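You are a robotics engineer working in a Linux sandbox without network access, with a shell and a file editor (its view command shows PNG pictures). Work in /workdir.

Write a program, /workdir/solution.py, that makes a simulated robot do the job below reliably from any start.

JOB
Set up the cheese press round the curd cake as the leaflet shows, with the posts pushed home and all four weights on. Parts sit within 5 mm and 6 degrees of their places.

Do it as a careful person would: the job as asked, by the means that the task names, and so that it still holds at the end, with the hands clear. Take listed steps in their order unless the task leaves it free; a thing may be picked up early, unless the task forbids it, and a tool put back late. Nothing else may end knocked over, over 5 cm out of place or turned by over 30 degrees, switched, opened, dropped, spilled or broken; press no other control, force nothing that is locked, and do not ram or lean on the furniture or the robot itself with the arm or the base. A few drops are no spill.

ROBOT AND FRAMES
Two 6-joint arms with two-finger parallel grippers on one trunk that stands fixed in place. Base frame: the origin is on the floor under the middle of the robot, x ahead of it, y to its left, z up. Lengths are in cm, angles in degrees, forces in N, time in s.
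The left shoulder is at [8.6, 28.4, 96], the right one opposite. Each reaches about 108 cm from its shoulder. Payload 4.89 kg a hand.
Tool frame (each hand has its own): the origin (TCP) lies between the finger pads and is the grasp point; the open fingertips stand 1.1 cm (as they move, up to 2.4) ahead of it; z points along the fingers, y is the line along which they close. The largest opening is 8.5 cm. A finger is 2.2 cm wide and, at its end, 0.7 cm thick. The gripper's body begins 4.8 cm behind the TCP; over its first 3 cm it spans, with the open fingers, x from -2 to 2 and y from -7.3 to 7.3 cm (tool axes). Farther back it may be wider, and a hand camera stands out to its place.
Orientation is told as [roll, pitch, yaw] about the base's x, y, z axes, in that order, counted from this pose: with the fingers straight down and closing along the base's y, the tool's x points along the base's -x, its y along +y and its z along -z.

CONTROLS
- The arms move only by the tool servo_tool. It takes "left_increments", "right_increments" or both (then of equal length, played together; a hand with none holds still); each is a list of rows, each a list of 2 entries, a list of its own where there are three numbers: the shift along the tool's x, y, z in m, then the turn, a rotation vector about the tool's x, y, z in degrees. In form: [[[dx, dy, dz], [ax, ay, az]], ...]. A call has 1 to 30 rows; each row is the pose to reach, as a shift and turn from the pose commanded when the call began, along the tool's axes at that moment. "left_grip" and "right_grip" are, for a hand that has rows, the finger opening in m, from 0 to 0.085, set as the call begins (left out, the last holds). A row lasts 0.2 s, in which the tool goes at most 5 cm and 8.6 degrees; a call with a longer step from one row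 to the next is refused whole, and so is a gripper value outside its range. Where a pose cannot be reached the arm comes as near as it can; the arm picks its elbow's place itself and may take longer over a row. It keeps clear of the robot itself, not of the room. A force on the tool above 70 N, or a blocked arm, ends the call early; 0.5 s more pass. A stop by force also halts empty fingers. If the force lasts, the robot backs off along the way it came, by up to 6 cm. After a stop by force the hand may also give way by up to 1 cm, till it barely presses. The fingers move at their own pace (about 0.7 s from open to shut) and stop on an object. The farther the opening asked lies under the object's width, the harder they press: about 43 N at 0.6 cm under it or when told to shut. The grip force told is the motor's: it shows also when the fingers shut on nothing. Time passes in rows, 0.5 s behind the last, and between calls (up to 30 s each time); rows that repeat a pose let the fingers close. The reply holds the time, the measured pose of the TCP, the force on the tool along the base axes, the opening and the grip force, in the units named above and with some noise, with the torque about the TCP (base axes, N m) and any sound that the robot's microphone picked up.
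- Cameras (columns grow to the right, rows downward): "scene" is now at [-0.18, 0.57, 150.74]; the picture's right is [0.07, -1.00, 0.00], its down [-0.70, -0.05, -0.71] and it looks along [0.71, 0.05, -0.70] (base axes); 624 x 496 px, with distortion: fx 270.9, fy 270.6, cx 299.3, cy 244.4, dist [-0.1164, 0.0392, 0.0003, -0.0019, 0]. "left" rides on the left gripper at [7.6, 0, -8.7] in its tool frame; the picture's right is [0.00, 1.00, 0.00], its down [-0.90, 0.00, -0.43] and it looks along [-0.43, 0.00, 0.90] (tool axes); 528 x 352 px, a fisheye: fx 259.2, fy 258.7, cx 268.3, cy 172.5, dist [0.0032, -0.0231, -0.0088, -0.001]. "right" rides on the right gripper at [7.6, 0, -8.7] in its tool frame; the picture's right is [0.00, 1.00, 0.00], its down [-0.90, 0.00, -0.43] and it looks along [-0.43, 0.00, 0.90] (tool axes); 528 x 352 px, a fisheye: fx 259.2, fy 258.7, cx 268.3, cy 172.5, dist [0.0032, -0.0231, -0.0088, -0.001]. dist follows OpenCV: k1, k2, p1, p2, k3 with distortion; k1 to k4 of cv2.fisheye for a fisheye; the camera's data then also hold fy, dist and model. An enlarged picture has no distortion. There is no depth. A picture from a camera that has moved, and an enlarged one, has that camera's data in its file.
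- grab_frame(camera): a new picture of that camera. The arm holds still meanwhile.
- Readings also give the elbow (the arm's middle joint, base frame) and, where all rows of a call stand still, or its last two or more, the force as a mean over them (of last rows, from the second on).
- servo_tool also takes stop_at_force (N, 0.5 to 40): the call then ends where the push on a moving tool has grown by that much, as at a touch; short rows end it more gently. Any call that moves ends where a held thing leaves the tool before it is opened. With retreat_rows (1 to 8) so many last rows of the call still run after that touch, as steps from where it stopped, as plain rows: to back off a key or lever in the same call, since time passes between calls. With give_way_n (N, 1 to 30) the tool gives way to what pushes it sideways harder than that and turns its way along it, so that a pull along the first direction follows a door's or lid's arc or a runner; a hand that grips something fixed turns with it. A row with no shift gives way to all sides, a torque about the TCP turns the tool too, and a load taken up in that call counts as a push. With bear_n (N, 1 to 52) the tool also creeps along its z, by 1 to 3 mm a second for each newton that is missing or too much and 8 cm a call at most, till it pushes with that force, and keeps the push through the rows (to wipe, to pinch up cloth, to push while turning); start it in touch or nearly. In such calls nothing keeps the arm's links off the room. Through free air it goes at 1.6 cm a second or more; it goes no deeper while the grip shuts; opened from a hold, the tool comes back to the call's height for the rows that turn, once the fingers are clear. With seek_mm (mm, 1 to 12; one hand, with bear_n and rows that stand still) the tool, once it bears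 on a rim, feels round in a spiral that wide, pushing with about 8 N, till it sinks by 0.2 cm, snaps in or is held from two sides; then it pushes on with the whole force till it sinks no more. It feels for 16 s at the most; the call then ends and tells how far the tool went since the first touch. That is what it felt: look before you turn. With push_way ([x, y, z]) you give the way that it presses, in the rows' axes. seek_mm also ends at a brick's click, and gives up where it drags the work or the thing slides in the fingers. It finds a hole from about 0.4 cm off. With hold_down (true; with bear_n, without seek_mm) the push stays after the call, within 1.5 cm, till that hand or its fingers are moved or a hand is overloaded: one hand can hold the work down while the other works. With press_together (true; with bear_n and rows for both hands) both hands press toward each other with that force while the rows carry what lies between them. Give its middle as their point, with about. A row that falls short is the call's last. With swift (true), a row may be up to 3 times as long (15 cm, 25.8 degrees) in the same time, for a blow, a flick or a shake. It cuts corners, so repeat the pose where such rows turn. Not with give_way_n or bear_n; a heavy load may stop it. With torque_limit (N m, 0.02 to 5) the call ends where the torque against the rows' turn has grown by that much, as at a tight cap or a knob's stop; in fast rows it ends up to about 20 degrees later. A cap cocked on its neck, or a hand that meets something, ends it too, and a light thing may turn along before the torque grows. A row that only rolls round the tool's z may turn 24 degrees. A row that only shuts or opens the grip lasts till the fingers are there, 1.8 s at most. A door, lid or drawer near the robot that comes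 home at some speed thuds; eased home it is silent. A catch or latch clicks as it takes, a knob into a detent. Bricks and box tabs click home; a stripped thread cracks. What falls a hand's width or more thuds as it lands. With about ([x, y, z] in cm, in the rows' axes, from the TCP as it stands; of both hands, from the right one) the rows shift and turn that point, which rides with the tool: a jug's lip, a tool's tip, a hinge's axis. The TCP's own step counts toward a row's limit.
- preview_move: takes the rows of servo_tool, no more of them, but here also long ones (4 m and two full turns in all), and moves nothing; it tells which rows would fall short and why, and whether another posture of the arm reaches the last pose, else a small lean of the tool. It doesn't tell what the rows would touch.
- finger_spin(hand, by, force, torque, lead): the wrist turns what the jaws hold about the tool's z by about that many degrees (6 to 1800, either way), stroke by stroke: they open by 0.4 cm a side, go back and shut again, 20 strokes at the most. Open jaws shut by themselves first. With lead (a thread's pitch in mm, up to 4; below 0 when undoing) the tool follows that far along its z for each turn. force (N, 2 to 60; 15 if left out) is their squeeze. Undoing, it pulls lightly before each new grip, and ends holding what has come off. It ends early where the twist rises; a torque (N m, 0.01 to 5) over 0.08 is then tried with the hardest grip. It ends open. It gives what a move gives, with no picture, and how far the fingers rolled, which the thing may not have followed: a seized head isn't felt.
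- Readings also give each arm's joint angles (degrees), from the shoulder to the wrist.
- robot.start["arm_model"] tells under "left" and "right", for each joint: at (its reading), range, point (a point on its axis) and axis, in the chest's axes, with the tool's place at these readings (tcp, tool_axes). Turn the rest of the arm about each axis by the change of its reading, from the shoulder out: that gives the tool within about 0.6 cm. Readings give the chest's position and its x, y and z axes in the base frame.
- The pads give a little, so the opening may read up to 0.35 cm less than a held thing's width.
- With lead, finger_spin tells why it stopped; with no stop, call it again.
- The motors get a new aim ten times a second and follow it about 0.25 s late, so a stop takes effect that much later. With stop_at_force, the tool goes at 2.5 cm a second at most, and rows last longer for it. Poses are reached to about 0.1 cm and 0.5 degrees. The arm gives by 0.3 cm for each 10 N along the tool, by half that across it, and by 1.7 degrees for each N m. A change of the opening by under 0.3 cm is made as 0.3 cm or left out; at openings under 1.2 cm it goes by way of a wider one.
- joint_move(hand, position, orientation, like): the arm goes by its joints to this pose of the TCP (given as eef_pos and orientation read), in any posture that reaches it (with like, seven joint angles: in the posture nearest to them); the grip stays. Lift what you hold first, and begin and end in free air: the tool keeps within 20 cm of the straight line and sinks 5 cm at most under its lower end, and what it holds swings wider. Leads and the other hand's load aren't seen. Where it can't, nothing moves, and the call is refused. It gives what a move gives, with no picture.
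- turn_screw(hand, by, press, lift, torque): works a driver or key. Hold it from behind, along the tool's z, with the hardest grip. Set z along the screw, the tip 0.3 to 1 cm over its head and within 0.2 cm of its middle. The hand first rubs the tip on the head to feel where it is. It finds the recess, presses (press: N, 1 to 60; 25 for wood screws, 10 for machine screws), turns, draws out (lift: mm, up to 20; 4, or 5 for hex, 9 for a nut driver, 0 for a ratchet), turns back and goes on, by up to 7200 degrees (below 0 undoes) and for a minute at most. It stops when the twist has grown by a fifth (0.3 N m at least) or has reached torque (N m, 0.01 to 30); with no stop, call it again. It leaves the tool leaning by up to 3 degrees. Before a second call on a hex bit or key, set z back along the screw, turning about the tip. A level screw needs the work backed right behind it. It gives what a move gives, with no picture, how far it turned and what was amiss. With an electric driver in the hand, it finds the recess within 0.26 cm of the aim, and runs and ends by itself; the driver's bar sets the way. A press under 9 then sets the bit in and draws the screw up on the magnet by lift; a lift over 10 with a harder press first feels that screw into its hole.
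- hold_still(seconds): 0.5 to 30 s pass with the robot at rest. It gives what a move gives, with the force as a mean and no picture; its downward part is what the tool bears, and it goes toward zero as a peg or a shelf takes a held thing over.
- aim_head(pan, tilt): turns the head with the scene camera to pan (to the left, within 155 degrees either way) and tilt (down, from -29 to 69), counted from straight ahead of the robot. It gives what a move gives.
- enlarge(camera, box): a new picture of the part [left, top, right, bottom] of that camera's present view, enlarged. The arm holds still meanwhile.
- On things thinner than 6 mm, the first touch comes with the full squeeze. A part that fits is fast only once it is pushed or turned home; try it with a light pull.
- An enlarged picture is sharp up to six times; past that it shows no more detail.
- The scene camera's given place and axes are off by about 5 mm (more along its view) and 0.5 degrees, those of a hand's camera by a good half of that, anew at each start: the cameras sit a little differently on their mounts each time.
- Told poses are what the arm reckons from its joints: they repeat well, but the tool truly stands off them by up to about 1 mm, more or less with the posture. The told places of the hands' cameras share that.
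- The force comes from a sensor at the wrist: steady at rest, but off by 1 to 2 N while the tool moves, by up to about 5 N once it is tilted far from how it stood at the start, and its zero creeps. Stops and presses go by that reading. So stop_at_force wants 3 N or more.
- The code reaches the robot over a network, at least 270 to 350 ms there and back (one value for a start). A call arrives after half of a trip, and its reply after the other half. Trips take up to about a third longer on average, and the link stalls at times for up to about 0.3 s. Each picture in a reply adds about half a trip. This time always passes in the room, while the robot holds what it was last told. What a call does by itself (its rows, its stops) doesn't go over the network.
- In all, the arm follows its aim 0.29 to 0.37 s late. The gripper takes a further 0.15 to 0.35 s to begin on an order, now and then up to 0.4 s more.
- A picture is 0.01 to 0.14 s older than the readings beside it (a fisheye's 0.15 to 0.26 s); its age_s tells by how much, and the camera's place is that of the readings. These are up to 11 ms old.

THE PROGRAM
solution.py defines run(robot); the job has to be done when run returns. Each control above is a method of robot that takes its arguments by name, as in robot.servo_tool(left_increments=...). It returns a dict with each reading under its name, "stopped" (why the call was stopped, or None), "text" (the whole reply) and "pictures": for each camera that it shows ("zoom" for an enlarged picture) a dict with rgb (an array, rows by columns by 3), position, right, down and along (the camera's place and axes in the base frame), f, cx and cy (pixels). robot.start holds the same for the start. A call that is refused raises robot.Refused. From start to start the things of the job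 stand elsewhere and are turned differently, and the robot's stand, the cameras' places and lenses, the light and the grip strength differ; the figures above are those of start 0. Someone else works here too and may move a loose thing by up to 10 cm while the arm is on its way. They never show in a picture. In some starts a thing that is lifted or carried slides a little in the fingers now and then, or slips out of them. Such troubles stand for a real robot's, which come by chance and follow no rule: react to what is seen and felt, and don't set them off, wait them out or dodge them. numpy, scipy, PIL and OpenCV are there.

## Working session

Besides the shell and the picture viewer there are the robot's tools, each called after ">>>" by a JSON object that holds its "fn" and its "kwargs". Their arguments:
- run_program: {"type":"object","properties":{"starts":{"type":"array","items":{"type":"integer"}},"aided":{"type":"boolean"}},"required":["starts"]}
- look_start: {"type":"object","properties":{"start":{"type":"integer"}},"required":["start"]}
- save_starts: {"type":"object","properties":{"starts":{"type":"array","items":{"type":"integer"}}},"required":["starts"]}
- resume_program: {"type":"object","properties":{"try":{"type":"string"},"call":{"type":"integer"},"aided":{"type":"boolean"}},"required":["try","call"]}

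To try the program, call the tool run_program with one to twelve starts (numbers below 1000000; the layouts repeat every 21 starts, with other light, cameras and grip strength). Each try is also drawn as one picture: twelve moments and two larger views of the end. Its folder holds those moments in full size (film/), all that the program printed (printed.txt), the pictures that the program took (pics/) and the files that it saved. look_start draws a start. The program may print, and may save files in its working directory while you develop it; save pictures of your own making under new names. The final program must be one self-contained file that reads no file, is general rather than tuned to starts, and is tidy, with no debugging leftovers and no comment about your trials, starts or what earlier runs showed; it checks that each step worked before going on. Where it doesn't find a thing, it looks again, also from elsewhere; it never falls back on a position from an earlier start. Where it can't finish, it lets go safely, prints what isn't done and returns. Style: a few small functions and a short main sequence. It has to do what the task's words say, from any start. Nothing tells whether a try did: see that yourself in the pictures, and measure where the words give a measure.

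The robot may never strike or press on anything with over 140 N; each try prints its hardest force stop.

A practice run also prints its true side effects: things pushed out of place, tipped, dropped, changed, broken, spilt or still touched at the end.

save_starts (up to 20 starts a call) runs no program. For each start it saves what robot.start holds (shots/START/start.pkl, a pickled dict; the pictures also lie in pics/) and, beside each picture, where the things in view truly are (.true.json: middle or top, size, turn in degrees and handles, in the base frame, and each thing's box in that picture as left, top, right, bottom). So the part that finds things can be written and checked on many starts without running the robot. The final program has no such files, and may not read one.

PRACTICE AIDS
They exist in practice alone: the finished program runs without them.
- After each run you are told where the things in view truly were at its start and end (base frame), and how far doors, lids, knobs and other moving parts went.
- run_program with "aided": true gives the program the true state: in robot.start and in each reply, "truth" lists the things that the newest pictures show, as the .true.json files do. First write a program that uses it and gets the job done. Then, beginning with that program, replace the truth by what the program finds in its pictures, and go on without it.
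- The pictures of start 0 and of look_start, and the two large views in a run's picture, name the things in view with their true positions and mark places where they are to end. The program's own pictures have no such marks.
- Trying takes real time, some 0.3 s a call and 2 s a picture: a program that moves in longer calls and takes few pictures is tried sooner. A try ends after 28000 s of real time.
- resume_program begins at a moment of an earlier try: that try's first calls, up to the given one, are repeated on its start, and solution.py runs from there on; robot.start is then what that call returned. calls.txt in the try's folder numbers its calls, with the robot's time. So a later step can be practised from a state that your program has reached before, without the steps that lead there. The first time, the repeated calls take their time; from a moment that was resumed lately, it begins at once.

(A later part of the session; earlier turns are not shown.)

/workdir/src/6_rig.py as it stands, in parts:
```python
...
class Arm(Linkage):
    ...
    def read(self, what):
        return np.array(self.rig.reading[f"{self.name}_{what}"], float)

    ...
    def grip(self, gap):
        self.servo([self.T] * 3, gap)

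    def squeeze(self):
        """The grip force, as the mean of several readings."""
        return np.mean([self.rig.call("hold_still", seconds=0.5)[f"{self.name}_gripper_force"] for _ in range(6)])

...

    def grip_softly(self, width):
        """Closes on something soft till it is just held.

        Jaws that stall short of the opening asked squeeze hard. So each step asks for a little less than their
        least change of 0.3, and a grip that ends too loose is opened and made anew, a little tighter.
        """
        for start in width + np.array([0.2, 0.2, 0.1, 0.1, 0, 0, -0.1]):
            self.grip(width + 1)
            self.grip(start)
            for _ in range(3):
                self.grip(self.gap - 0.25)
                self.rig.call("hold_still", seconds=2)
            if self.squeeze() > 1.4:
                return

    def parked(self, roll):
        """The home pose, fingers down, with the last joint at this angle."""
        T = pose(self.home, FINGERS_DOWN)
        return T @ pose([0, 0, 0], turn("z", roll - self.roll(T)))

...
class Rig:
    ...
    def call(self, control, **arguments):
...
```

```bash
cd /workdir && cat src/8_job.py && cat dev/e18.py && cat dev/build.sh && cat dev/resume.py && cat dev/short.py && cat dev/grips.py
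```

```text
# ---------------------------------------------------------------- the job

# The leaflet's order: the part, the part that bears it and how far above that one's foot it sits, the part
# that guides it, and how far above its seat it first meets the press.
STEPS = [("pan", "base", 3.2, "base", 0.9), ("curd", "pan", 0.7, "pan", 1.3), ("mould", "pan", 0.35, "pan", 5.4),
         ("follower", "curd", 5.0, "mould", 2.2), ("block", "follower", 1.2, "follower", 2.4),
         *[("post", "base", 1.1, "base", 2.1)] * 4, ("board", "block", 5.0, "post", 5.3),
         ("large weight", "board", 1.6, "board", 10.6), ("large weight", "board", 4.33, "board", 7.9),
         ("small weight", "board", 7.06, "board", 5.2), ("small weight", "board", 9.15, "board", 3.1)]
RACK = ("post", "rack", 0.8, "rack", 3.7)
LIFT, HIGH = 7.0, 32.0
TRIES = 6


class Seat:
    """The place of one step's part, by the newest measurements of the press."""

    def __init__(self, bench, kind, bearer, height, guide, depth):
        self.bench, self.kind, self.height, self.depth = bench, kind, height, depth
        self.bearer, self.guide, self.rise = bearer, guide, max(depth + 2, LIFT)

    @property
    def guides(self):
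        return [part for part in self.bench.all(self.guide) if part.kind != "post" or part in self.bench.seated]

    @property
    def T(self):
        bearer = self.bench.one(self.bearer)
        middle = np.mean([part.point(z=part.shape.height) for part in self.guides], axis=0)
        if self.kind == "post":
            posts = [post for post in self.bench.all("post") if post in self.bench.seated or self.bearer == "rack"]
            holes = [bearer.point(*hole) for hole in bearer.shape.holes]
            middle = max(holes, key=lambda hole: hole[0] - 100 * any(np.linalg.norm(hole - p.at) < 2 for p in posts))
        return pose([*middle[:2], bearer.at[2] + self.height], self.bench.one("base").T[:3, :3])

    def holds(self, part):
        return np.linalg.norm((part.at - self.T[:3, 3]) * [1, 1, 0.8]) < 0.4 and lean(part.T) < 5


class Spot:
    """A place on the table where a part may wait."""

    def __init__(self, T):
        self.T, self.guides, self.depth, self.rise = T, [], 1.5, LIFT


class Job:
    def __init__(self, robot):
        self.rig = Rig(robot)
        self.bench = Bench(self.rig)
        self.grasp = None

    def go(self, arm, goal):
        """Takes an empty hand round the things to the goal; high above them the straight way will do."""
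        way = self.bench.room.route(arm, arm.T, goal, hand_balls(arm.gap))
        if not way and min(arm.T[2, 3], goal[2, 3]) < self.bench.table + HIGH:
            raise Trouble(f"the {arm.name} arm finds no free way")
        arm.travel(way or [goal])

    def choose(self, seat):
        """The part, arm, grasp and place of the next move: to the seat, else to a place from where that works."""
        bench, arms = self.bench, self.rig.arms
        parts = [part for part in bench.loose if part.kind == seat.kind]
        parts.sort(key=lambda part: (np.linalg.norm(part.at - seat.T[:3, 3]) > 3, part.stands, part.at[0]))
        if not parts:
            raise Trouble(f"the {seat.kind} was not found")
        for (relay, by_tips), part in itertools.product([(False, False), (True, False), (True, True)], parts):
            for place in self.waiting_places(part) if relay else [seat]:
                waiting = Part(part.kind, place.T)
                for _ in part.ends_either_way():
                    plan = plan_taking(bench.room, arms, part, place.T, seat.rise, by_tips)
                    if plan and (not relay or plan_taking(bench.room.without(part), arms, waiting, seat.T, seat.rise)):
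                        return part, *plan, place
        raise Trouble(f"no way was found to bring the {seat.kind}")

    def waiting_places(self, part):
        """Where the part may be put down for a while."""
        if part.kind == "post" and self.bench.all("rack"):
            yield Seat(self.bench, *RACK)
        yield from map(Spot, itertools.islice(self.bench.free_spots(part), 40))

    def approach(self, arm, part, grasp, rise):
        """Brings the open hand over the part, for this grasp (the tool's pose in the part's frame)."""
        arm.roll_to(arm.roll(part.T @ grasp))
        arm.grip(opening(part.kind))
        self.go(arm, shifted(part.T @ grasp, rise * UP))
        self.bench.close_look(arm, part)
        arm.settle(shifted(part.T @ grasp, rise * UP))

    def take(self, arm, part, grasp, rise):
        """From above the part, picks it up."""
        arm.lower(rise, 6, 0.4)
        if separation(arm.T, part.T @ grasp)[0] > 0.5:
            raise Trouble(f"the hand met something on its way down to the {part.kind}")
        self.bench.close_look(arm, part)
        arm.settle(part.T @ grasp)
        self.bench.held, self.grasp, width = part, np.linalg.inv(part.T) @ arm.T, GRIPS[part.kind][0]
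        if part.kind == "curd":
            arm.grip_softly(width)
            part.squash = pose([0, 0, 0], np.eye(3) - (1 - arm.gap / width) * np.outer(grasp[:3, 1], grasp[:3, 1]))
        else:
            arm.grip(max(width - 0.7, 0))
        if not arm.holds() or not -0.3 - width / 6 < arm.gap - width < 0.4:
            arm.grip(opening(part.kind))
            raise Trouble(f"the fingers did not close on the {part.kind}")
        arm.rise(rise)

    def carried(self, arm):
        """The held part, where it is if it still sits in the hand as it was taken."""
        part = self.bench.held
        if not arm.holds():
            raise Trouble(f"the {part.kind} has left the hand")
        part.T = arm.T @ np.linalg.inv(self.grasp)
        return part

    def line_up(self, arm, place, offset):
        """Measures how the part sits in the hand and brings it just over its place. Returns that grasp."""
        part = self.carried(arm)
        if self.bench.measure(part, place.guides, arm.T) < 0.6:
            raise Trouble(f"the {part.kind} is not seen in the hand")
        grasp = np.linalg.inv(part.T) @ arm.T
        arm.settle(shifted(place.T @ offset, (place.depth + 0.8) * UP) @ grasp, np.linalg.inv(grasp)[:3, 3])
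        return grasp

    def put(self, arm, place):
        """Sets the held part down in its place and lets go. Where it is stopped short, it tries a little aside."""
        part = self.carried(arm)
        plan = plan_setting(self.bench.room, arm, part, self.grasp, place.T, place.rise)
        if not plan:
            raise Trouble(f"the {part.kind} cannot be set down as it is held")
        spin, way = plan
        arm.travel(way, 3.0)
        self.line_up(arm, place, spin)
        for aside in [np.zeros(3), *circle(0.25, 0, 6)[[0, 3, 1, 4, 2, 5]]]:
            grasp, top = self.line_up(arm, place, shifted(spin, aside)), arm.T[2, 3]
            arm.lower(place.depth + 0.95, 4, 0.15)
            part.T = arm.T @ np.linalg.inv(grasp)
            if part.at[2] - place.T[2, 3] < min(place.depth / 2, 1.0):
                break
            arm.rise(top - arm.T[2, 3])
        else:
            raise Trouble(f"the {part.kind} does not go down into its place")
        arm.grip(opening(part.kind, 1.0))
        part.T[2, 3], part.squash, self.bench.held = place.T[2, 3], np.eye(4), None
        arm.rise(place.rise)

    def push_home(self, arm, post):
        """Presses on the post's top with the shut fingertips till it snaps in."""
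        snaps, R = self.rig.snaps, arm.T[:3, :3]
        tip = [-1.1, 0, fingertip(0) - 0.4 * (abs(R[2, 2]) < 0.35)]
        arm.grip(0)
        for force in (24, 36):
            arm.settle(pose(post.point(z=post.shape.height + 0.6) - R @ tip, R))
            arm.lower(0.6 + force / 13, force, 0.12)
            arm.rise(4)
            if self.rig.snaps > snaps:
                return
        raise Trouble("the post did not snap home")

    def move_part(self, seat):
        """One move of a part toward the seat. Returns whether the step is done."""
        part, arm, grasp, place = self.choose(seat)
        self.approach(arm, part, grasp, seat.rise)
        if not seat.holds(part):
            self.take(arm, part, grasp, seat.rise)
            self.put(arm, place)
            if place is not seat:
                return False
        if self.bench.measure(part, seat.guides, shifted(arm.T, -seat.rise * UP)) < 0.6 or not seat.holds(part):
            raise Trouble(f"the {part.kind} does not sit in its place")
        if part.kind == "post":
            self.push_home(arm, part)
        self.bench.loose.remove(part)
        self.bench.seated.append(part)
        return True

    def set_aside(self, arm):
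        """Puts the held part down where there is room."""
        part = self.carried(arm)
        self.bench.take_stock()
        for place in self.waiting_places(part):
            if plan_setting(self.bench.room, arm, part, self.grasp, place.T, place.rise):
                return self.put(arm, place)
        raise Trouble(f"no place was found for the {part.kind}")

    def clear_hands(self):
        """Empties the hands and takes them home, where their cameras watch the press."""
        for arm in self.rig.arms:
            if self.bench.held and arm.holds():
                self.set_aside(arm)
            if np.linalg.norm(arm.T[:3, 3] - arm.home) > 1:
                self.go(arm, arm.parked(arm.roll()))
            arm.grip(8.5)
            arm.watch(self.bench.middle)

    def back_off(self):
        """Raises a hand that is among the things, and forgets where a part was that it has lost."""
        for arm in self.rig.arms:
            if arm.T[2, 3] < self.bench.table + HIGH:
                arm.lower(-LIFT, 15, 0.5)
        if self.bench.held and not any(arm.holds() for arm in self.rig.arms):
            self.bench.loose.remove(self.bench.held)
            self.bench.held = None

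    def do(self, seat):
        """Does one step. Each try begins with empty hands and a fresh look at the table."""
        for _ in range(TRIES):
            try:
                self.clear_hands()
                expected = [Part(seat.kind, seat.T)] if self.bench.all("base") else []
                self.bench.take_stock(["base", seat.kind], expected)
                if self.move_part(seat):
                    return
            except Trouble as trouble:
                print(f"Trouble with the {seat.kind}: {trouble}.")
                self.back_off()
        raise Trouble(f"the {seat.kind} could not be put in its place")

    def let_go(self):
        """Frees the hands; a part that finds no place is lowered till it rests."""
        try:
            self.clear_hands()
        except Trouble:
            for arm in self.rig.arms:
                if self.bench.held and arm.holds():
                    arm.lower(self.carried(arm).skin()[:, 2].min() - self.bench.table, 4, 0.3)
                    arm.grip(opening(self.bench.held.kind))
                    arm.lower(-2 * LIFT, 15, 0.5)
            self.clear_hands()

    def undone(self):
        """The parts that were not put on, and those that no longer show in their places."""
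        bench = self.bench
        views = bench.overview() + bench.side_views()
        showing = [part for part in bench.seated if part.kind not in ("curd", "follower")]
        return ([part.kind for part in showing if refuted(part, views, bench.parts)]
                + [step[0] for step in STEPS[len(bench.seated):]])


def run(robot):
    job = Job(robot)
    try:
        try:
            job.bench.survey()
            for step in STEPS:
                job.do(Seat(job.bench, *step))
        finally:
            job.let_go()
    except Trouble as trouble:
        print(f"Stopped: {trouble}.")
    undone = job.undone()
    print(f"Not done: {', '.join(undone)}." if undone else "The cheese press is set up.")
def run(robot):
    rig=resumed(robot); arm=min(rig.arms,key=lambda a:a.T[2,3]); h=arm.name; T0=arm.T
    def curd(): return np.array([t['centre'] for t in rig.call('grab_frame',camera=h)['truth'] if t['name']=='curd cake'][0])
    def ask(g,n=3):
        t=rig.reading['time_s']
        r=rig.call('servo_tool',**{h+'_increments':[[[0,0,0],[0,0,0]]]*n,h+'_grip':g/100})
        f=r[h+'_gripper_force']
        return f"{r[h+'_finger_gap']:.2f}({f}){'!' if r['stopped'] or f>4 else ''}"
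    c0=curd(); res={}
    for k in range(4):
        for s in (5.6,5.8,6.0,6.2,6.4,6.6,6.9,7.5,8.5):
            ask(7.2); arm.settle(shifted(T0,(curd()-c0)*[1,1,0])); ask(s); rig.call('hold_still',seconds=1)
            res.setdefault(s,[]).append(ask(5.04))
    for d,v in res.items(): print(d,*v)
    ask(7)
#!/bin/bash
# build.sh [extra files]: sources + extras + harness -> solution.py
cd /workdir; cat src/*.py "$@" dev/harness.py > solution.py; python3 -m py_compile solution.py
_ST={'arm_model': {'left': {'at': [-9.26, 5.56, 0.0, 104.37, 109.84, 90.08, -9.23], 'range': [[-170.0, 170.0], [-95.0, 112.0], [0.0, 0.0], [2.0, 164.0], [-66.0, 273.0], [-170.0, 170.0], [-175.0, 175.0]], 'point': [[6.0, 42.0, 0.0], [8.22, 28.38, 0.0], [8.22, 28.38, 0.0], [10.18, 41.97, 42.3], [46.55, 47.9, 28.94], [48.6, 35.36, 28.94], [58.45, 36.98, 18.92]], 'axis': [[0.0, 0.0, -1.0], [-0.1608, 0.987, 0.0], [0.0, 0.0, 0.0], [-0.1608, 0.987, 0.0], [0.1608, -0.987, 0.0], [0.987, 0.1608, -0.0017], [0.0019, -0.0011, 1.0]], 'slides': [False, False, False, False, False, False, False], 'tcp': [58.42, 37.0, 4.72], 'tool_axes': [[-1.0, -0.0004, 0.0019], [-0.0004, 1.0, 0.0011], [-0.0019, 0.0011, -1.0]]}, 'right': {'at': [8.21, 20.56, 0.0, 83.74, 104.27, 89.97, 8.3], 'range': [[-170.0, 170.0], [-95.0, 112.0], [0.0, 0.0], [2.0, 164.0], [-66.0, 273.0], [-170.0, 170.0], [-175.0, 175.0]], 'point': [[6.0, -42.0, 0.0], [4.03, -28.34, 0.0], [4.03, -28.34, 0.0], [20.68, -39.17, 39.79], [58.27, -33.75, 30.11], [56.46, -21.18, 30.11], [66.35, -19.75, 20.1]], 'axis': [[0.0, 0.0, 1.0], [-0.1428, 0.9897, 0.0], [0.0, 0.0, 0.0], [-0.1428, 0.9897, 0.0], [0.1428, -0.9897, 0.0], [-0.9897, -0.1428, 0.0005], [-0.0006, 0.0004, -1.0]], 'slides': [False, False, False, False, False, False, False], 'tcp': [66.34, -19.74, 5.9], 'tool_axes':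 [[-1.0, 0.0015, 0.0006], [0.0015, 1.0, 0.0004], [-0.0006, 0.0004, -1.0]]}}, 'pictures': {'scene': {'position': [0.62, -0.23, 152.58], 'right': [-0.0252, -0.9997, 0.0], 'down': [-0.5375, 0.0136, -0.8431], 'along': [0.8429, -0.0213, -0.5377], 'f': 305.8, 'cx': 299.3, 'cy': 244.4, 'fy': 305.5, 'dist': [-0.1164, 0.0392, 0.0003, -0.0019, 0.0], 'model': 'radial', 'age_s': 0.025}, 'right': {'position': [58.8, -19.65, 110.53], 'right': [0.001, 1.0, -0.0003], 'down': [0.9027, -0.0009, 0.4303], 'along': [0.4303, -0.0008, -0.9027], 'f': 259.2, 'cx': 268.3, 'cy': 172.5, 'fy': 258.7, 'dist': [0.0032, -0.0231, -0.0088, -0.001], 'model': 'fisheye', 'age_s': 0.18}, 'left': {'position': [50.73, 37.09, 109.43], 'right': [-0.0009, 1.0, 0.0004], 'down': [0.9033, 0.0006, 0.4289], 'along': [0.4289, 0.0007, -0.9033], 'f': 259.2, 'cx': 268.3, 'cy': 172.5, 'fy': 258.7, 'dist': [0.0032, -0.0231, -0.0088, -0.001], 'model': 'fisheye', 'age_s': 0.222}}}
def resumed(robot):
    for c,p in _ST['pictures'].items(): p['rgb']=np.zeros((496,624,3) if c=='scene' else (352,528,3),np.uint8)
    class R:
        start={**_ST,**{k:v for k,v in robot.start.items() if k!='pictures'}}
        def __getattr__(self,n): return getattr(robot,n)
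    return Rig(R())

STEPS=STEPS[:2]
import re,sys,glob
for d in sys.argv[1:]:
    L=open(d+'/log.txt').read().split('\n'); on=False; out=[]; t0=0
    for l in L:
        m=re.match(r'\[\d+ ([\d.]+)\]',l)
        if not m: continue
        t=float(m[1])
        if 'STEP curd' in l: on=True
        if 'PUT' in l: on=False
        g=re.search(r"gap ([\d.]+) ([\d.-]+) \{'\w+_grip': (?:np.float64\()?([\d.]+)",l)
        if on and g and float(g[3])<0.06: out.append(f"{float(g[3])*100:.2f}>{g[1]}({g[2]}){'!' if 'left the' in l else ''}{t-t0:.1f}s")
        if on and 'squeeze' in l: out.append('SQ'+l.split()[-1])
        if on and 'TROUBLE' in l: out.append('TROUBLE')
        t0=t
    print(d.split('/')[-1],' '.join(out))
```

```bash
cd /workdir && cat src/7_bench.py && cat src/1_parts.py
```

```text
# ---------------------------------------------------------------- keeping track of the table

THINGS = ["leaflet", "base", "rack", *["post"] * 4, "board", "pan", "block", "small weight", "small weight",
          "mould", "large weight", "large weight", "follower", "curd", "saucer"]
REACHES = (2.0, 1.5, 1.0, 0.6, 0.4, 0.3, 0.2, 0.15, 0.12)
FIXED = (0, 0, 0, 0)


def surroundings(parts, margin):
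    """The corners of a box round these parts."""
    points = np.vstack([part.skin() for part in parts])
    return list(itertools.product(*zip(points.min(0) - margin, points.max(0) + margin)))


class Bench:
    """What is where: the `loose` things, of which one may be `held`, and the parts `seated` on the base."""

    def __init__(self, rig):
        self.rig, self.table, self.loose, self.seated = rig, 74.0, [], []
        self.held, self.count, self.back = None, 0, WORK_AREA[:, 0].mean()

    @property
    def parts(self):
        return self.loose + self.seated

    def all(self, kind):
        return [part for part in self.parts if part.kind == kind]

    def one(self, kind):
        if not self.all(kind):
            raise Trouble(f"the {kind} was not found")
        return self.all(kind)[0]

    @property
    def middle(self):
        return self.one("base").at if self.all("base") else np.array([*WORK_AREA.mean(0), self.table])

    @property
    def room(self):
        """The table counts as free a little beyond the farthest part that has been seen on it."""
        ends = [part.middle[0] + part.shape.extent for part in self.parts if part.kind != "leaflet"]
        self.back = max(ends + [self.back])
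        return Room(self.table, self.back + 3.5, self.parts)

    def missing(self):
        return [kind for k, kind in enumerate(THINGS) if len(self.all(kind)) < THINGS[:k + 1].count(kind)]

    def free_spots(self, part):
        """Poses on the table, between the other things, that have room for the part; the nearest first."""
        others = [other for other in self.parts if other is not part]
        points = np.vstack([other.skin()[:, :2] for other in self.parts if other.kind != "leaflet"])
        hull, spots = cv2.convexHull(points.astype(np.float32)), grid(WORK_AREA, 4, self.table)
        yaws = heading(part.T) + np.array([45, -45, 90, 0] if part.shape.plate else [0])
        rests = lying("post", (110, -110)) if part.kind == "post" else pose([0, 0, 0], turn("z", yaws[:, None]))
        for spot, rest in itertools.product(spots[np.argsort(np.linalg.norm(spots - part.middle, axis=1))], rests):
            skin = apply(rest, part.shape.skin()) + spot
            if (cv2.pointPolygonTest(hull, spot[:2], True) > 0.7 * max(part.shape.extent, 4)
                    and all(other.distance(skin).min() > 2 for other in others)):
                yield shifted(rest, spot)

    def overview(self):
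        """The table in three enlarged pictures of the head's camera."""
        boxes = (itertools.product([60, 112], [y - 24, y + 24], [self.table, self.table + 10]) for y in (45, 0, -45))
        return [self.rig.look("scene", list(box)) for box in boxes]

    def side_views(self):
        """The table as the hands see it from where they are."""
        return [self.rig.look(arm.name, grid(WORK_AREA + [0, 6], 12, self.table)) for arm in self.rig.arms]

    def tour(self, arm):
        """Pictures of the arm's half of the table, from high above."""
        side, views = np.sign(arm.home[1]), []
        for x, y, R in ((70, 14, FINGERS_DOWN), (84, 40, attitude(-25 * side, 28)), (84, 8, attitude(-45 * side, 28))):
            T = pose([x, y * side, self.table + 34 + 8 * bool(self.seated)], R)
            if abs(arm.roll(T) - arm.roll()) > 90:
                arm.move(arm.parked(arm.roll()))
                arm.roll_to(arm.roll(T))
            arm.move(T)
            box = itertools.product([62, 108], T[1, 3] + [-25, 25], [self.table])
            views.append(self.rig.look(arm.name, list(box)))
        arm.move(arm.parked(arm.roll()))
        arm.watch(self.middle)
        return views

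    def racked_post(self, views):
        """A further post that the views show in the rack, or None."""
        posts = [Part("post", rack.T @ pose([*hole, 0.8])) for rack in self.all("rack") for hole in rack.shape.holes]
        posts = [post for post in posts if not overlaps(post, self.all("post"))]
        post = max(posts, key=lambda post: evidence(post, views, self.parts + posts), default=None)
        return post if post and evidence(post, views, self.parts + posts) > 0.6 else None

    def find_standing(self, views, least=0.0):
        """Adds the missing things that stand upright and for which the views give at least this much evidence."""
        for kind in self.missing():
            part = self.racked_post(views) if kind == "post" else find(kind, views, self.table, self.parts, [standing])
            if part and (kind in ("leaflet", "post") or evidence(part, views, self.parts) > least):
                self.loose.append(part)

    def find_strays(self, views, expected):
        """Adds the missing things however they rest; one may have fallen into an expected pose."""
        for kind in self.missing():
            parts = [part for part in expected if part.kind == kind and evidence(part, views, self.parts) > 0.7
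                     and colour_share(part, views, self.table, self.loose) > 0.3]
            racked = kind == "post" and self.racked_post(views)
            parts += filter(None, [racked or find(kind, views, self.table, self.parts, [standing, lying]),
                                   not racked and kind in GRIPS and find_fallen(kind, views, self.table, self.parts)])
            part = max(parts, key=lambda part: evidence(part, views, self.parts), default=None)
            if part and evidence(part, views, self.parts) > 0.66:
                self.loose.append(part)
                correct_ends(part, views, self.parts)

    def align(self, parts, views):
        """Roughly turns the head's camera on its mount, so that these parts, as it saw them, suit the hands' views."""
        head, hands = views[0], [view for view in views if view.mount is not views[0].mount]
        shifts = [snap(view, part.kind, [part.T], parts, 5)[1][:3, 3] - part.at
                  for view, part in itertools.product(hands, parts) if len(view.outline(part, parts)[0]) > 50]
        middle, shift = np.mean([part.at for part in parts], axis=0), np.median(shifts or [0 * UP], axis=0)
        head.mount[:3] += np.cross(*unit(apply(np.linalg.inv(head.T), [middle, middle + shift])))
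        for part in self.loose:
            part.T = shifted(part.T, shift)

    def calibrate(self, views):
        """Finds the table's height and how the cameras sit on their mounts. Returns whether all views agree."""
        firm = [part for part in self.loose if part.kind not in ("leaflet", "post", "curd", "saucer")]
        if len(firm) < 3:
            return False
        self.align(firm, views)
        mounts = list(self.rig.mounts.values())
        fit({part: (0, 2, 2, 0.3) for part in firm}, views, self.parts, REACHES, mounts)
        self.table = np.median([part.at[2] for part in firm])
        for part in firm:
            part.T[2, 3] = self.table
        fit({part: (0, 1, 0.3, 0) for part in firm}, views, self.parts, REACHES[-2:], mounts)
        self.loose = [part for part in firm if evidence(part, views, self.parts) > 0.82]
        return len(self.loose) > len(firm) / 2

    def survey(self):
        """Looks at the table with all cameras and finds the things on it."""
        for arm in self.rig.arms:
            arm.travel([pose([*arm.T[:2, 3], arm.home[2]], FINGERS_DOWN), pose(arm.home, FINGERS_DOWN)])
            arm.grip(8.5)
        for pan, tilt in ((0, 42), (2, 39), (-2, 45)):
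            self.rig.aim_head(pan, tilt)
            views = self.overview()
            self.find_standing(views)
            views += [view for arm in self.rig.arms for view in self.tour(arm)] + self.side_views()
            if len(self.loose) < 6:
                self.find_standing(views)
            if self.calibrate(views):
                self.find_standing(views, least=0.7)
                self.count = len(self.parts)
                return
        raise Trouble("the cameras do not agree on where the parts are")

    def take_stock(self, wanted=(), expected=()):
        """Finds anew whatever is no longer where it was.

        Where something is gone, or a wanted kind is lacking, empty hands look at the table from above as well.
        """
        views, bases = self.overview() + self.side_views(), self.all("base")
        self.loose = [part for part in self.loose
                      if part.kind == "leaflet" or part is self.held or not refuted(part, views, self.parts)]
        lacking = set(wanted) - {part.kind for part in self.loose}
        if (lacking or len(self.parts) < self.count) and not self.held:
            self.find_strays(views + [view for arm in self.rig.arms for view in self.tour(arm)], expected)
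            self.count = len(self.parts)
        else:
            self.find_standing(views, least=0.8)
            self.count = max(self.count, len(self.parts))
        for old, new in zip(bases, self.all("base")):
            if abs(wrap(heading(new.T) - heading(old.T))) > 90:
                new.T = new.T @ pose([0, 0, 0], turn("z", 180))
            for part in self.seated:
                part.T = new.T @ np.linalg.inv(old.T) @ part.T

    def close_look(self, arm, part):
        """Refines where a loose part stands, with the arm's camera."""
        view = self.rig.look(arm.name, surroundings([part], 3))
        slant = 3 if part.kind == "curd" or abs(wrap(lean(part.T), 90)) > 2 else 0.5 * (part.kind == "post")
        fit({part: (slant, 2, 0.5, 0.03)}, [view], self.parts)
        if refuted(part, [view], self.parts):
            self.loose.remove(part)
            raise Trouble(f"the {part.kind} is not where it was seen")
        if correct_ends(part, [view], self.parts, 0.06):
            raise Trouble(f"the {part.kind} lies the other way round")

    def measure(self, part, guides, pivot):
        """Measures a part and its guides against the base with all three cameras. Returns the evidence.

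        Only where little fits is the part sought anew: slid down in the hand, or leaning about the pivot pose's y.
        """
        base, start = self.one("base"), part.T
        views = [self.rig.look(camera, surroundings([part, base, *guides], 1)) for camera in self.rig.mounts]
        for view in views:
            view.mount = view.mount.copy()
        freedoms = {part: (3 if part.kind == "pan" else 0.5, 3, 0.5, 0.5),
                    **{guide: (0.3, 0.3, 0.1, 0.1) for guide in guides}, base: FIXED}
        fit(freedoms, views, self.parts, REACHES[3:], [view.mount for view in views], play=0.18)
        if refuted(base, views, self.parts):
            raise Trouble("the base is not where it was seen")
        share, best = evidence(part, views, self.parts, 0.1), part.T
        guesses = [(shifted(start, -drop * UP), freedoms[part], REACHES[3:])
                   for drop in (0.8, 1.6, 2.4) if part is self.held]
        guesses += [(pivot @ pose([0, 0, 0], turn("y", pitch)) @ np.linalg.inv(pivot) @ start, (6, 6, 0.7, 0.7),
                     REACHES[1:]) for pitch in (0, 5, -5, 10, -10, 16, -16)]
        for guess, freedom, reaches in guesses if share < 0.78 else ():
            part.T = guess
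            fit({part: freedom}, views, self.parts, reaches)
            if evidence(part, views, self.parts, 0.1) > share + 0.08:
                share, best = evidence(part, views, self.parts, 0.1), part.T
        part.T = best
        return share
"""Sets up the cheese press as its leaflet shows. Lengths are in cm, angles in degrees."""
import itertools

import cv2
import numpy as np
from scipy.sparse.csgraph import dijkstra
from scipy.spatial.transform import Rotation

UP = np.array([0.0, 0.0, 1.0])


class Trouble(Exception):
    """A step did not go as planned."""


# ---------------------------------------------------------------- poses

def pose(position, rotation=np.eye(3)):
    """A 4 x 4 pose; several positions or rotations give a stack of them."""
    T = np.zeros(np.broadcast_shapes(np.shape(position)[:-1], rotation.shape[:-2]) + (4, 4))
    T[..., :3, :3], T[..., :3, 3], T[..., 3, 3] = rotation, position, 1
    return T


def turn(axes, angles):
    return Rotation.from_euler(axes, angles, degrees=True).as_matrix()


def apply(T, points):
    return np.asarray(points) @ T[:3, :3].T + T[:3, 3]


def shifted(T, shift):
    return pose(T[..., :3, 3] + shift, T[..., :3, :3])


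def heading(T):
    return np.degrees(np.arctan2(T[1, 0], T[0, 0]))


def lean(T):
    return np.degrees(np.arccos(np.clip(T[2, 2], -1, 1)))


def wrap(angle, period=360.0):
    return (angle + period / 2) % period - period / 2


def unit(v):
    return v / (np.linalg.norm(v, axis=-1, keepdims=True) + 1e-12)


def circle(radius, z, count=48, centre=(0, 0)):
    a = np.linspace(0, 2 * np.pi, count, endpoint=False)
    return np.c_[centre[0] + radius * np.cos(a), centre[1] + radius * np.sin(a), np.full(count, z)]


# ---------------------------------------------------------------- the parts

class Shape:
    """A turned profile of (radius, height) corners and/or a plate with four holes.

    The origin lies under the middle. The profile runs outward, up and back inward.
    """
    CELL, FAR = 0.025, 9.0

    def __init__(self, colour, profile=(), plate=None, holes=None, studs=(), fallen_colour=None):
        self.colour, self.fallen_colour, self.plate, self.studs = colour, fallen_colour or colour, plate, studs
        self.profile = np.array(profile, float).reshape(-1, 2)
        self.holes = [(i * holes[0], j * holes[1]) for i in (-1, 1) for j in (-1, 1)] if holes else []
        self.bore = holes[2] if holes else 0
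        self.radius, self.height = self.profile.max(0) if profile else (0, plate[2])
        self.extent = np.hypot(*plate[:2]) if plate else self.radius
        if profile:
            size = np.array([self.height + 2 * self.FAR, self.radius + self.FAR]) / self.CELL
            solid = np.zeros(size.astype(int), np.uint8)
            cv2.fillPoly(solid, [np.round((self.profile + [0, self.FAR]) / self.CELL).astype(np.int32)], 1)
            outside, inside = (cv2.distanceTransform(m, cv2.DIST_L2, 0) for m in (1 - solid, solid))
            self.field = (outside - inside) * self.CELL

    def distance(self, points):
        """Signed distance of points (own frame) from the surface, up to FAR."""
        distance = np.full(points.shape[:-1], self.FAR)
        if len(self.profile):
            row = np.clip((points[..., 2] + self.FAR) / self.CELL + 0.5, 0, len(self.field) - 1)
            col = np.minimum(np.hypot(points[..., 0], points[..., 1]) / self.CELL + 0.5, self.field.shape[1] - 1)
            distance = self.field[row.astype(int), col.astype(int)]
        if self.plate:
            half = np.array(self.plate) * [1, 1, 0.5]
            beyond = np.abs(points - half * UP) - half
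            box = np.linalg.norm(np.maximum(beyond, 0), axis=-1) + np.minimum(beyond.max(-1), 0)
            distance = np.minimum(distance, box)
        for stud in self.studs:
            distance = np.minimum(distance, np.linalg.norm(points - stud, axis=-1) - 0.65)
        return distance

    def skin(self):
        """Points spread over the outside."""
        if self.plate:
            x, y, z = self.plate
            faces = itertools.product(np.linspace(-x, x, 9), np.linspace(-y, y, 8), [0, z])
            return np.vstack([list(faces), circle(self.radius, self.height, 4)])
        heights = np.linspace(0, self.height, int(self.height / 2) + 2)
        return np.vstack([circle(self.radius, z, int(4 + 3 * self.radius)) for z in heights] + [[0, 0, 0]])

    def edges(self, eye):
        """Points and tangents of the outlines and creases that face the eye (own frame)."""
        found = []

        def line(a, b):
            count = int(np.clip(np.linalg.norm(b - a) / 0.35, 2, 30))
            steps = (np.arange(count)[:, None] + 0.5) / count
            found.append((a + steps * (b - a), np.tile(unit(b - a), (count, 1))))

        sides = np.roll(self.profile, -1, 0) - self.profile
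        normals = unit(np.c_[sides[:, 1], -sides[:, 0]])
        for k, (r, z) in enumerate(self.profile):
            if r == 0:
                continue
            points = circle(r, z, 64 if r > 1.5 else 24)
            out = unit(points * [1, 1, 0])
            faces = [((n[0] * out + n[1] * UP) * (eye - points)).sum(1) > 0 for n in (normals[k - 1], normals[k])]
            crease = normals[k - 1] @ normals[k] < 0.6
            keep = (faces[0] != faces[1]) | (faces[0] & crease)
            found.append((points[keep], np.cross(UP, out)[keep]))
            if normals[k, 0] > 0.2 and np.linalg.norm(sides[k]) > 0.5:
                cosine = (r - normals[k, 1] / normals[k, 0] * (eye[2] - z)) / np.hypot(*eye[:2])
                for sign in (-1, 1) if abs(cosine) < 1 else ():
                    a = np.arctan2(eye[1], eye[0]) + sign * np.arccos(cosine)
                    line(*[np.array([p[0] * np.cos(a), p[0] * np.sin(a), p[1]])
                           for p in (self.profile[k], self.profile[k] + sides[k])])
        if self.plate:
            corners = np.array([[1, 1, 1], [-1, 1, 1], [-1, -1, 1], [1, -1, 1]]) * self.plate
            for a, b in zip(corners, np.roll(corners, -1, 0)):
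                line(a, b)
            for hole in self.holes:
                points = circle(self.bore, self.plate[2], 24, hole)
                found.append((points, np.cross(UP, unit(points - points.mean(0)))))
        return np.vstack([f[0] for f in found]), np.vstack([f[1] for f in found])


def tube(bore, radius, height):
    return [(bore, 0), (radius, 0), (radius, height), (bore, height)]


SHAPES = {
    "base": Shape("brown", plate=(8.8, 7.2, 3.2), holes=(6.6, 5.1, 0.72), studs=circle(5.5, 3.5, 4)),
    "pan": Shape("blue", [(0, 0), (5, 0), (5, 1.97), (4.7, 1.97), (4.7, 0.35), (2.93, 0.35), (2.8, 0.7), (0, 0.7)]),
    "curd": Shape("cream", [(0, 0), (2.45, 0), (2.8, 0.45), (2.8, 4.55), (2.45, 5), (0, 5)]),
    "mould": Shape("dark", tube(3.07, 3.36, 7.5), fallen_colour="white"),
    "follower": Shape("yellow", [(0, 0), (2.75, 0), (2.95, 0.2), (2.95, 1.2), (0.89, 1.2),
                                 (0.89, 3.3), (0.7, 3.6), (0, 3.6)]),
    "block": Shape("green", tube(0.98, 1.99, 5)),
    "post": Shape("amber", [(0, 0), (0.53, 0), (0.7, 0.3), (0.7, 18.4), (0.35, 19.2), (0, 19.2)]),
    "board": Shape("yellow", [(0, 1), (0.6, 1), (0.6, 11.5), (0.38, 12.2), (0, 12.2)],
                   plate=(8.8, 7.2, 1.6), holes=(6.6, 5.1, 0.77)),
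    "large weight": Shape("dark", tube(0.72, 2.79, 2.73)),
    "small weight": Shape("red", tube(0.72, 2.29, 2.09)),
    "rack": Shape("orange", plate=(5.5, 5.5, 4.5), holes=(3.0, 3.0, 0.8)),
    "leaflet": Shape("white", plate=(15.3, 21.5, 0.1)),
    "saucer": Shape("white", [(0, 0), (3.5, 0), (5.2, 0.7), (0, 0.7)]),
}
REVERSIBLE = ("curd", "mould", "block", "large weight", "small weight")


class Part:
    def __init__(self, kind, T):
        self.kind, self.shape, self.T = kind, SHAPES[kind], T
        self.squash = np.eye(4)

    @property
    def at(self):
        return self.T[:3, 3]

    @property
    def middle(self):
        return self.point(z=self.shape.height / 2)

    @property
    def lies(self):
        return 65 < lean(self.T) < 115

    @property
    def stands(self):
        return lean(self.T) < 9

    @property
    def colour(self):
        return self.shape.colour if self.stands else self.shape.fallen_colour

    @property
    def end_for_end(self):
        return self.T @ pose(self.shape.height * UP, turn("x", 180))

    def point(self, x=0.0, y=0.0, z=0.0):
        return apply(self.T, [x, y, z])

    def ends_either_way(self):
        """Gives a lying part whose ends are alike each of them for a foot in turn; any other stays as it is."""
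        yield self
        if self.lies and self.kind in REVERSIBLE:
            self.T = self.end_for_end
            yield self

    def skin(self):
        return apply(self.T, self.shape.skin())

    def distance(self, points):
        return self.shape.distance(apply(np.linalg.inv(self.T @ self.squash), points))
```

```bash
cd /workdir && ls runs | tail -40 && for d in runs/081* runs/082*; do echo $d; cat $d/printed.txt | cut -c1-250; done; cat dev/harness.py
```

```text
067_start60
067_start61
068_start56
069_start20
069_start63
069_start64
069_start65
069_start66
069_start67
069_start68
069_start69
069_start70
069_start71
069_start72
069_start73
070_start72
071_start1
071_start8
072_start62
072_start74
072_start75
072_start76
072_start77
072_start78
072_start79
072_start80
072_start81
072_start82
072_start83
072_start84
073_start83
074_start83
075_start83
076_start83
077_start83
078_start83
079_start83
080_start56
081_start83
082_start56
runs/081_start83
5.6 4.93(2.3) 5.12(1.4)! 5.09(1.5) 5.09(1.5)
5.8 4.88(2.5) 4.99(1.7) 5.12(1.0)! 4.96(1.9)
6.0 4.99(2.0) 5.15(3.2)! 5.09(1.5) 5.12(0.9)!
6.2 5.09(1.2)! 5.15(0.6)! 4.93(2.1) 4.93(1.9)
6.4 4.88(2.1) 5.09(1.5) 5.09(1.1) 4.93(1.9)
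6.6 4.93(2.0) 5.09(0.9)! 5.12(1.2)! 5.09(1.6)
6.9 5.09(1.4) 5.09(1.8)! 5.09(1.3) 4.96(1.1)
7.5 5.15(1.5)! 5.12(1.4)! 5.12(0.9)! 5.12(1.5)!
8.5 5.12(1.6)! 4.93(1.5) 4.93(2.0) 4.93(1.7)
runs/082_start56
5.6 4.91(2.8) 5.08(0.8) 5.17(1.4)! 5.08(1.1)
5.8 4.87(3.0) 4.91(2.3) 5.08(1.0) 5.00(1.8)
6.0 4.91(3.1) 5.17(1.2)! 5.17(1.5)! 4.91(2.2)
6.2 4.91(3.0) 5.17(0.6)! 5.12(1.3) 5.08(1.1)
6.4 4.96(2.1) 4.91(2.1) 4.91(2.3) 4.91(2.9)
6.6 5.12(2.0) 5.17(0.6)! 5.08(1.8) 5.08(1.3)
6.9 4.91(2.4) 5.08(1.2) 4.91(2.3) 5.17(1.3)!
7.5 5.12(1.6) 4.91(1.7) 5.08(1.7) 4.91(2.6)
8.5 4.91(2.2) 5.08(1.4) 4.91(2.3) 5.08(1.7)

# ---- development harness
import pickle as _pk, time as _tm, traceback as _tb
_JOB=[None]; _LOG=open('log.txt','w'); _VIEWS=[]; _RIG=[None]; _N=[0]; _PICS=[0]
np.set_printoptions(precision=2,suppress=True,linewidth=200)
def log(*a):
    r=_RIG[0]; print(f"[{_N[0]} {r.reading['time_s'] if r else 0}]",*a,file=_LOG,flush=True)
_call=Rig.call
def _call2(self,control,**kw):
    _RIG[0]=self; _N[0]+=1
    r=_call(self,control,**kw)
    if control in('enlarge','grab_frame'): _PICS[0]+=1
    if control=='servo_tool':
        h='left' if 'left_increments' in kw else 'right'
        extra={k:v for k,v in kw.items() if 'increments' not in k}
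        known=('time_s','left_e','right_e','left_o','right_o','left_f','right_f','left_t','right_t','left_g','right_g','left_j','right_j','chest','head','left joints','right joints','left_mean','right_mean')
        more=[l for l in r['text'].split('\n') if not l.startswith(known)]
        log('   .',h[0],len(kw[h+'_increments']),r[h+'_eef_pos'],r[h+'_orientation'],'F',r.get(h+'_mean force',r[h+'_ft_force']),'gap',r[h+'_finger_gap'],r[h+'_gripper_force'],extra or '',more or '')
    return r
Rig.call=_call2
_look=Rig.look
def _look2(self,camera,points):
    v=_look(self,camera,points)
    import sys; f=sys._getframe(1); tag='<'.join([n for n in (g.f_code.co_name for g,_ in _tb.walk_stack(f)) if n not in ('g','<listcomp>')][:2])
    v.index=len(_VIEWS); job=globals().get('_JOB',[None])[0]
    _VIEWS.append(dict(n=_N[0],pic=_PICS[0],tag=tag,camera=camera,data={k:x for k,x in v.data.items() if k!='rgb'},mount=v.mount.copy(),balls=v.robot_balls,
        tools={a.name:(a.T,a.gap) for a in self.arms},truth=self.reading.get('truth'),parts=[(p.kind,p.T.copy()) for p in job.parts] if job else None))
    log('   look',v.index,camera,tag,round(v.data['f']))
    return v
Rig.look=_look2
_run=run
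def run(robot):
    t=_tm.process_time()
    try: _run(robot)
    except Exception: log(_tb.format_exc()); print(_tb.format_exc()[-600:])
    finally: log('END cpu',_tm.process_time()-t); _pk.dump(_VIEWS,open('views.pkl','wb'))
_NM={'press base':'base','whey pan':'pan','curd cake':'curd','cheese mould':'mould','pusher block':'block','top board':'board','press post':'post','post rack':'rack','curd saucer':'saucer'}
_TRUE={}
def report(job,parts,views,ref=None):
    T=job.rig.reading.get('truth') or []; T=T.get('things',[]) if isinstance(T,dict) else T
    def err(p):
        c=[p.point(z=(4.1 if p.kind=='base' else p.shape.height)/2)-t['centre'] for t in T if _NM.get(t['name'],t['name'])==p.kind]
        return min(c,key=np.linalg.norm) if c else None
    out=[]
    for p in parts:
        e=err(p)
        if ref and e is not None and err(ref) is not None: e=e-err(ref)
        out.append(f"{p.kind}{p.at if len(parts)>1 else ''} ev{evidence(p,views,job.parts)*100:.0f}"+(f" err{e}" if e is not None else ''))
    return '; '.join(out)

def _wrap(cls,name,before=None,after=None):
    f=getattr(cls,name)
    def g(self,*a,**k):
        s=before(self,*a,**k) if before else None; r=None
        try:
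            r=f(self,*a,**k); return r
        finally:
            if after: after(self,s,r,*a,**k)
    g.__name__=name; setattr(cls,name,g)
_LAST=[[]]
_fit=fit
def fit(fr,views,*a,**k): _LAST[0]=views; return _fit(fr,views,*a,**k)
_wrap(Bench,'__init__',after=lambda b,s,r,*a:_JOB.__setitem__(0,b))
_wrap(Trouble,'__init__',before=lambda t,m:log('TROUBLE',m))
_wrap(Job,'approach',before=lambda j,arm,p,g,r:log('STEP',p.kind,p.at,arm.name,round(180-lean(g)),'' if p.stands else f'LYING {lean(p.T):.0f}'))
_wrap(Job,'put',before=lambda j,arm,pl:log('PUT',type(pl).__name__,pl.T[:3,3]))
_wrap(Job,'move_part',after=lambda j,s,r,seat:r and log('SEATED',seat.kind,j.bench.seated[-1].at-(seat.T[:3,3] if seat.kind!='post' else j.bench.seated[-1].at),round(lean(j.bench.seated[-1].T),1)))
_wrap(Bench,'close_look',before=lambda b,arm,p:p.at.copy(),after=lambda b,s,r,arm,p:log('close_look',p.kind,p.at-s,report(b,[p],_LAST[0])))
_wrap(Bench,'measure',before=lambda b,p,g,pv:p.T.copy(),after=lambda b,s,r,p,g,pv:r is not None and log('press',p.kind,p.at-s[:3,3],'lean',p.T[:2,2]*57.3,round(r,2),[(round(a,2).item(),n) for a,n in [support(v,p,b.parts) for v in _LAST[0]] if n],report(b,[p],_LAST[0],b.one('base')),'off',(p.at-b.one('base').at)[:2]))
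_wrap(Bench,'find_standing',before=lambda b,*a,**k:(list(b.loose),b.missing(),_tm.process_time()),after=lambda b,s,r,views,*a,**k:s[1] and log('sought',k,[(p.kind,p.middle.round(1).tolist(),round(lean(p.T)),round(evidence(p,views,b.parts),2).item()) for p in b.loose if p not in s[0]],'MISSING',b.missing(),round(_tm.process_time()-s[2])))
_wrap(Bench,'survey',after=lambda b,s,r:log('table',b.table,[np.r_[np.degrees(m[:3]),m[3:]] for m in b.rig.mounts.values()]))
_wrap(Arm,'squeeze',after=lambda a,s,r:log('squeeze',a.gap,round(r,2)))
_wrap(Bench,'find_strays',before=lambda b,*a,**k:(list(b.loose),b.missing(),_tm.process_time()),after=lambda b,s,r,views,*a,**k:s[1] and log('sought heights',[(p.kind,p.middle.round(1).tolist(),round(lean(p.T)),round(evidence(p,views,b.parts),2).item()) for p in b.loose if p not in s[0]],'MISSING',b.missing(),round(_tm.process_time()-s[2])))
```

```bash
cd /workdir && for d in $(ls -d runs/06[0-8]*); do [ -f $d/log.txt ] && python3 dev/grips.py $d; done | cut -c1-420
```

```text
060_start153 
061_start141 
062_start42 5.70>5.72(0.0)2.1s 5.22>5.29(1.0)2.0s 5.04>5.05(2.0)4.7s SQ2.1
062_start43 5.70>5.73(0.0)2.1s 5.22>5.29(1.0)2.1s 5.04>5.04(1.7)4.7s SQ1.85
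062_start44 5.70>5.72(0.4)2.0s 5.22>5.24(0.7)2.1s 4.99>5.04(2.6)4.9s SQ2.3
062_start45 5.70>5.73(0.1)2.5s 5.22>5.28(1.0)1.8s 5.03>5.06(2.5)4.8s SQ2.12 5.70>5.7(0.0)2.0s 5.22>5.18(1.4)1.8s 4.93>4.86(3.3)4.8s SQ2.85
062_start46 5.70>5.72(0.0)2.0s 5.22>5.27(1.4)1.9s 5.02>5.08(2.1)4.6s SQ2.12 5.70>5.76(0.1)2.1s 5.22>4.91(12.3)2.7s 5.02>5.08(1.7)4.9s SQ1.82 5.70>5.69(0.0)2.0s 5.22>5.27(1.0)2.0s 4.99>5.04(1.9)4.7s SQ2.02
062_start47 5.70>5.72(0.1)1.9s 5.22>5.28(1.0)2.0s 5.03>5.04(2.2)4.9s SQ1.93
062_start48 5.70>5.69(0.0)2.7s 5.22>6.24(0.0)!2.2s 5.01>4.99(1.7)4.9s SQ1.58
062_start49 5.70>5.72(0.0)2.4s 5.22>5.24(0.9)1.9s 4.99>5.0(1.5)4.5s SQ1.58
063_start34 
064_start153 
065_start141 
066_start189 5.80>5.83(0.1)2.1s 5.58>5.57(0.5)1.5s 5.32>5.28(1.5)4.8s 5.03>5.04(2.0)4.9s SQ1.95
066_start24 5.80>5.85(0.0)2.1s 5.60>5.58(0.6)1.6s 5.33>5.27(0.8)4.9s 5.02>5.27(7.0)!4.9s SQ2.1 5.80>5.85(0.0)1.8s 5.60>5.51(0.0)1.7s 5.26>5.24(1.2)4.5s 4.99>5.03(2.3)4.7s SQ1.87
067_start50 5.80>5.84(0.0)2.0s 5.59>5.56(0.6)1.5s 5.31>5.28(1.2)4.9s 5.03>5.12(1.0)!5.0s SQ1.07 5.80>5.8(0.0)2.0s 5.55>5.52(0.0)1.5s 5.27>5.24(0.8)4.4s 4.99>5.08(0.4)!5.1s SQ0.83 5.70>5.68(0.0)2.0s 5.43>5.4(0.3)1.5s 5.15>5.12(1.3)4.7s 4.87>4.96(1.2)!5.0s SQ1.23 5.70>5.75(0.1)1.9s 5.50>5.45(0.0)1.6s 5.20>5.17(1.0)4.5s 4.92>5.8(1.2)!4.7s SQ0.95 5.60>5.6(0.1)2.0s 5.35>5.28(0.3)1.6s 5.03>5.08(0.3)!5.0s 4.83>4.91(1.8)!4.8
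067_start51 5.80>5.84(0.0)2.0s 5.59>5.52(0.2)1.6s 5.27>5.25(1.5)4.6s 5.00>5.0(1.9)4.8s SQ1.93
067_start52 5.80>5.83(0.0)2.1s 5.58>5.56(0.5)1.6s 5.31>5.28(0.6)5.0s 5.03>5.04(1.9)4.8s SQ1.75
067_start53 5.80>5.84(0.1)1.9s 5.59>5.56(0.5)1.6s 5.31>5.28(1.1)4.7s 5.03>5.08(1.9)4.6s SQ1.97
067_start54 5.80>5.83(0.1)1.9s 5.58>5.57(0.2)1.5s 5.32>5.28(0.6)4.9s 5.03>5.04(2.0)4.7s SQ2.18
067_start55 5.80>5.81(0.0)1.8s 5.56>5.51(0.4)1.6s 5.26>5.27(1.0)4.7s 5.02>5.03(1.9)4.7s SQ1.82
067_start56 5.80>5.8(0.0)2.0s 5.55>5.52(0.6)1.6s 5.27>5.35(0.6)!4.9s 5.10>6.11(0.1)!4.5s SQ1.03 5.80>5.8(0.1)1.9s 5.55>5.52(0.9)1.6s 5.27>5.35(0.4)!4.7s 5.10>5.25(4.0)!4.8s SQ1.05 5.70>5.71(0.2)2.0s 5.46>5.48(1.0)1.5s 5.19>5.27(0.5)!5.0s 5.02>5.12(0.6)!4.8s SQ0.98 5.70>5.71(0.0)2.0s 5.46>5.44(0.7)1.5s 5.19>5.25(0.6)!4.8s 5.00>5.04(0.7)!4.9s SQ1.27 5.60>5.65(0.0)2.0s 5.40>5.35(0.2)1.5s 5.10>5.04(1.2)4.8s 4.79>4.83(3.2
067_start57 5.80>5.85(0.2)2.0s 5.60>5.58(0.8)1.6s 5.33>5.26(1.1)4.8s 5.01>4.95(2.6)4.6s SQ2.52
067_start58 5.80>5.81(0.1)1.8s 5.56>5.51(0.1)1.6s 5.26>5.24(0.9)5.2s 4.99>5.02(1.8)4.8s SQ1.75
067_start59 5.80>5.8(0.1)2.0s 5.55>5.48(0.1)1.7s 5.23>5.24(0.9)4.7s 4.99>5.0(1.6)5.1s SQ1.85
067_start60 5.80>5.84(0.1)2.0s 5.59>5.52(0.3)1.6s 5.27>5.2(1.5)4.9s 4.95>4.97(2.3)4.6s SQ2.42
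067_start61 5.80>5.84(0.1)1.9s 5.59>5.52(0.3)2.2s 5.27>5.28(0.8)4.4s 5.03>5.08(1.7)4.6s SQ1.8
068_start56 
```

```bash
cd /workdir && python3 - <<'E'
p='src/6_rig.py'
s=open(p).read()
a=s.index('    def grip_softly'); b=s.index('    def parked')
s=s[:a]+'''    def grip_softly(self, width):
        """Closes on something soft till it is just held.

        Jaws that stall short of the opening asked squeeze hard. So each step asks for a little less than their
        least change of 0.3. A grip that ends too loose is opened and made anew in one go, but no tighter.
        """
        self.grip(width + 0.2)
        for _ in range(3):
            self.grip(self.gap - 0.25)
            self.rig.call("hold_still", seconds=2)
        for _ in range(10):
            if self.squeeze() > 1.4:
                return
            self.grip(width + 0.6)
            self.grip(width - 0.56)
            self.rig.call("hold_still", seconds=2)

'''+s[b:]
open(p,'w').write(s)
E
dev/build.sh dev/short.py; sed -n 1,87p src/4_arm.py | grep -n "def opening" -A8; grep -n "GRIPS =" -A12 src/*.py; grep -n "def opening" -A6 src/*.py
```

```text
src/5_plan.py:6:GRIPS = {"pan": (0.3, 0.75, 4.85), "curd": (5.6, 1.7, 0), "mould": (6.72, 4.0, 0), "follower": (1.78, 1.6, 0),
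src/5_plan.py-7-         "block": (3.98, 2.3, 0), "post": (1.4, 14.6, 0), "board": (1.2, 7.6, 0),
src/5_plan.py-8-         "large weight": (5.58, 0.3, 0), "small weight": (4.58, 0.3, 0)}
src/5_plan.py-9-TILTS = (15, 24, 32, 39, 46, 53, 60)
src/5_plan.py-10-TILTS_IF_FALLEN = (39, 53, 60, 68, 75, 82, 90, 105, 125)
src/5_plan.py-11-SPINS = pose([0, 0, 0], turn("z", np.arange(0, 360, 6)[:, None]))
src/5_plan.py-12-MARGIN = 1.0
src/5_plan.py-13-
src/5_plan.py-14-
src/5_plan.py-15-def opening(kind, play=1.7):
src/5_plan.py-16-    return min(GRIPS[kind][0] + play, 8.5)
src/5_plan.py-17-
src/5_plan.py-18-
src/5_plan.py:15:def opening(kind, play=1.7):
src/5_plan.py-16-    return min(GRIPS[kind][0] + play, 8.5)
src/5_plan.py-17-
src/5_plan.py-18-
src/5_plan.py-19-def grasps(part, by_tips=False):
src/5_plan.py-20-    """Tool poses in the part's frame, a row of azimuths for each way of holding it, and each way's awkwardness.
src/5_plan.py-21-
```

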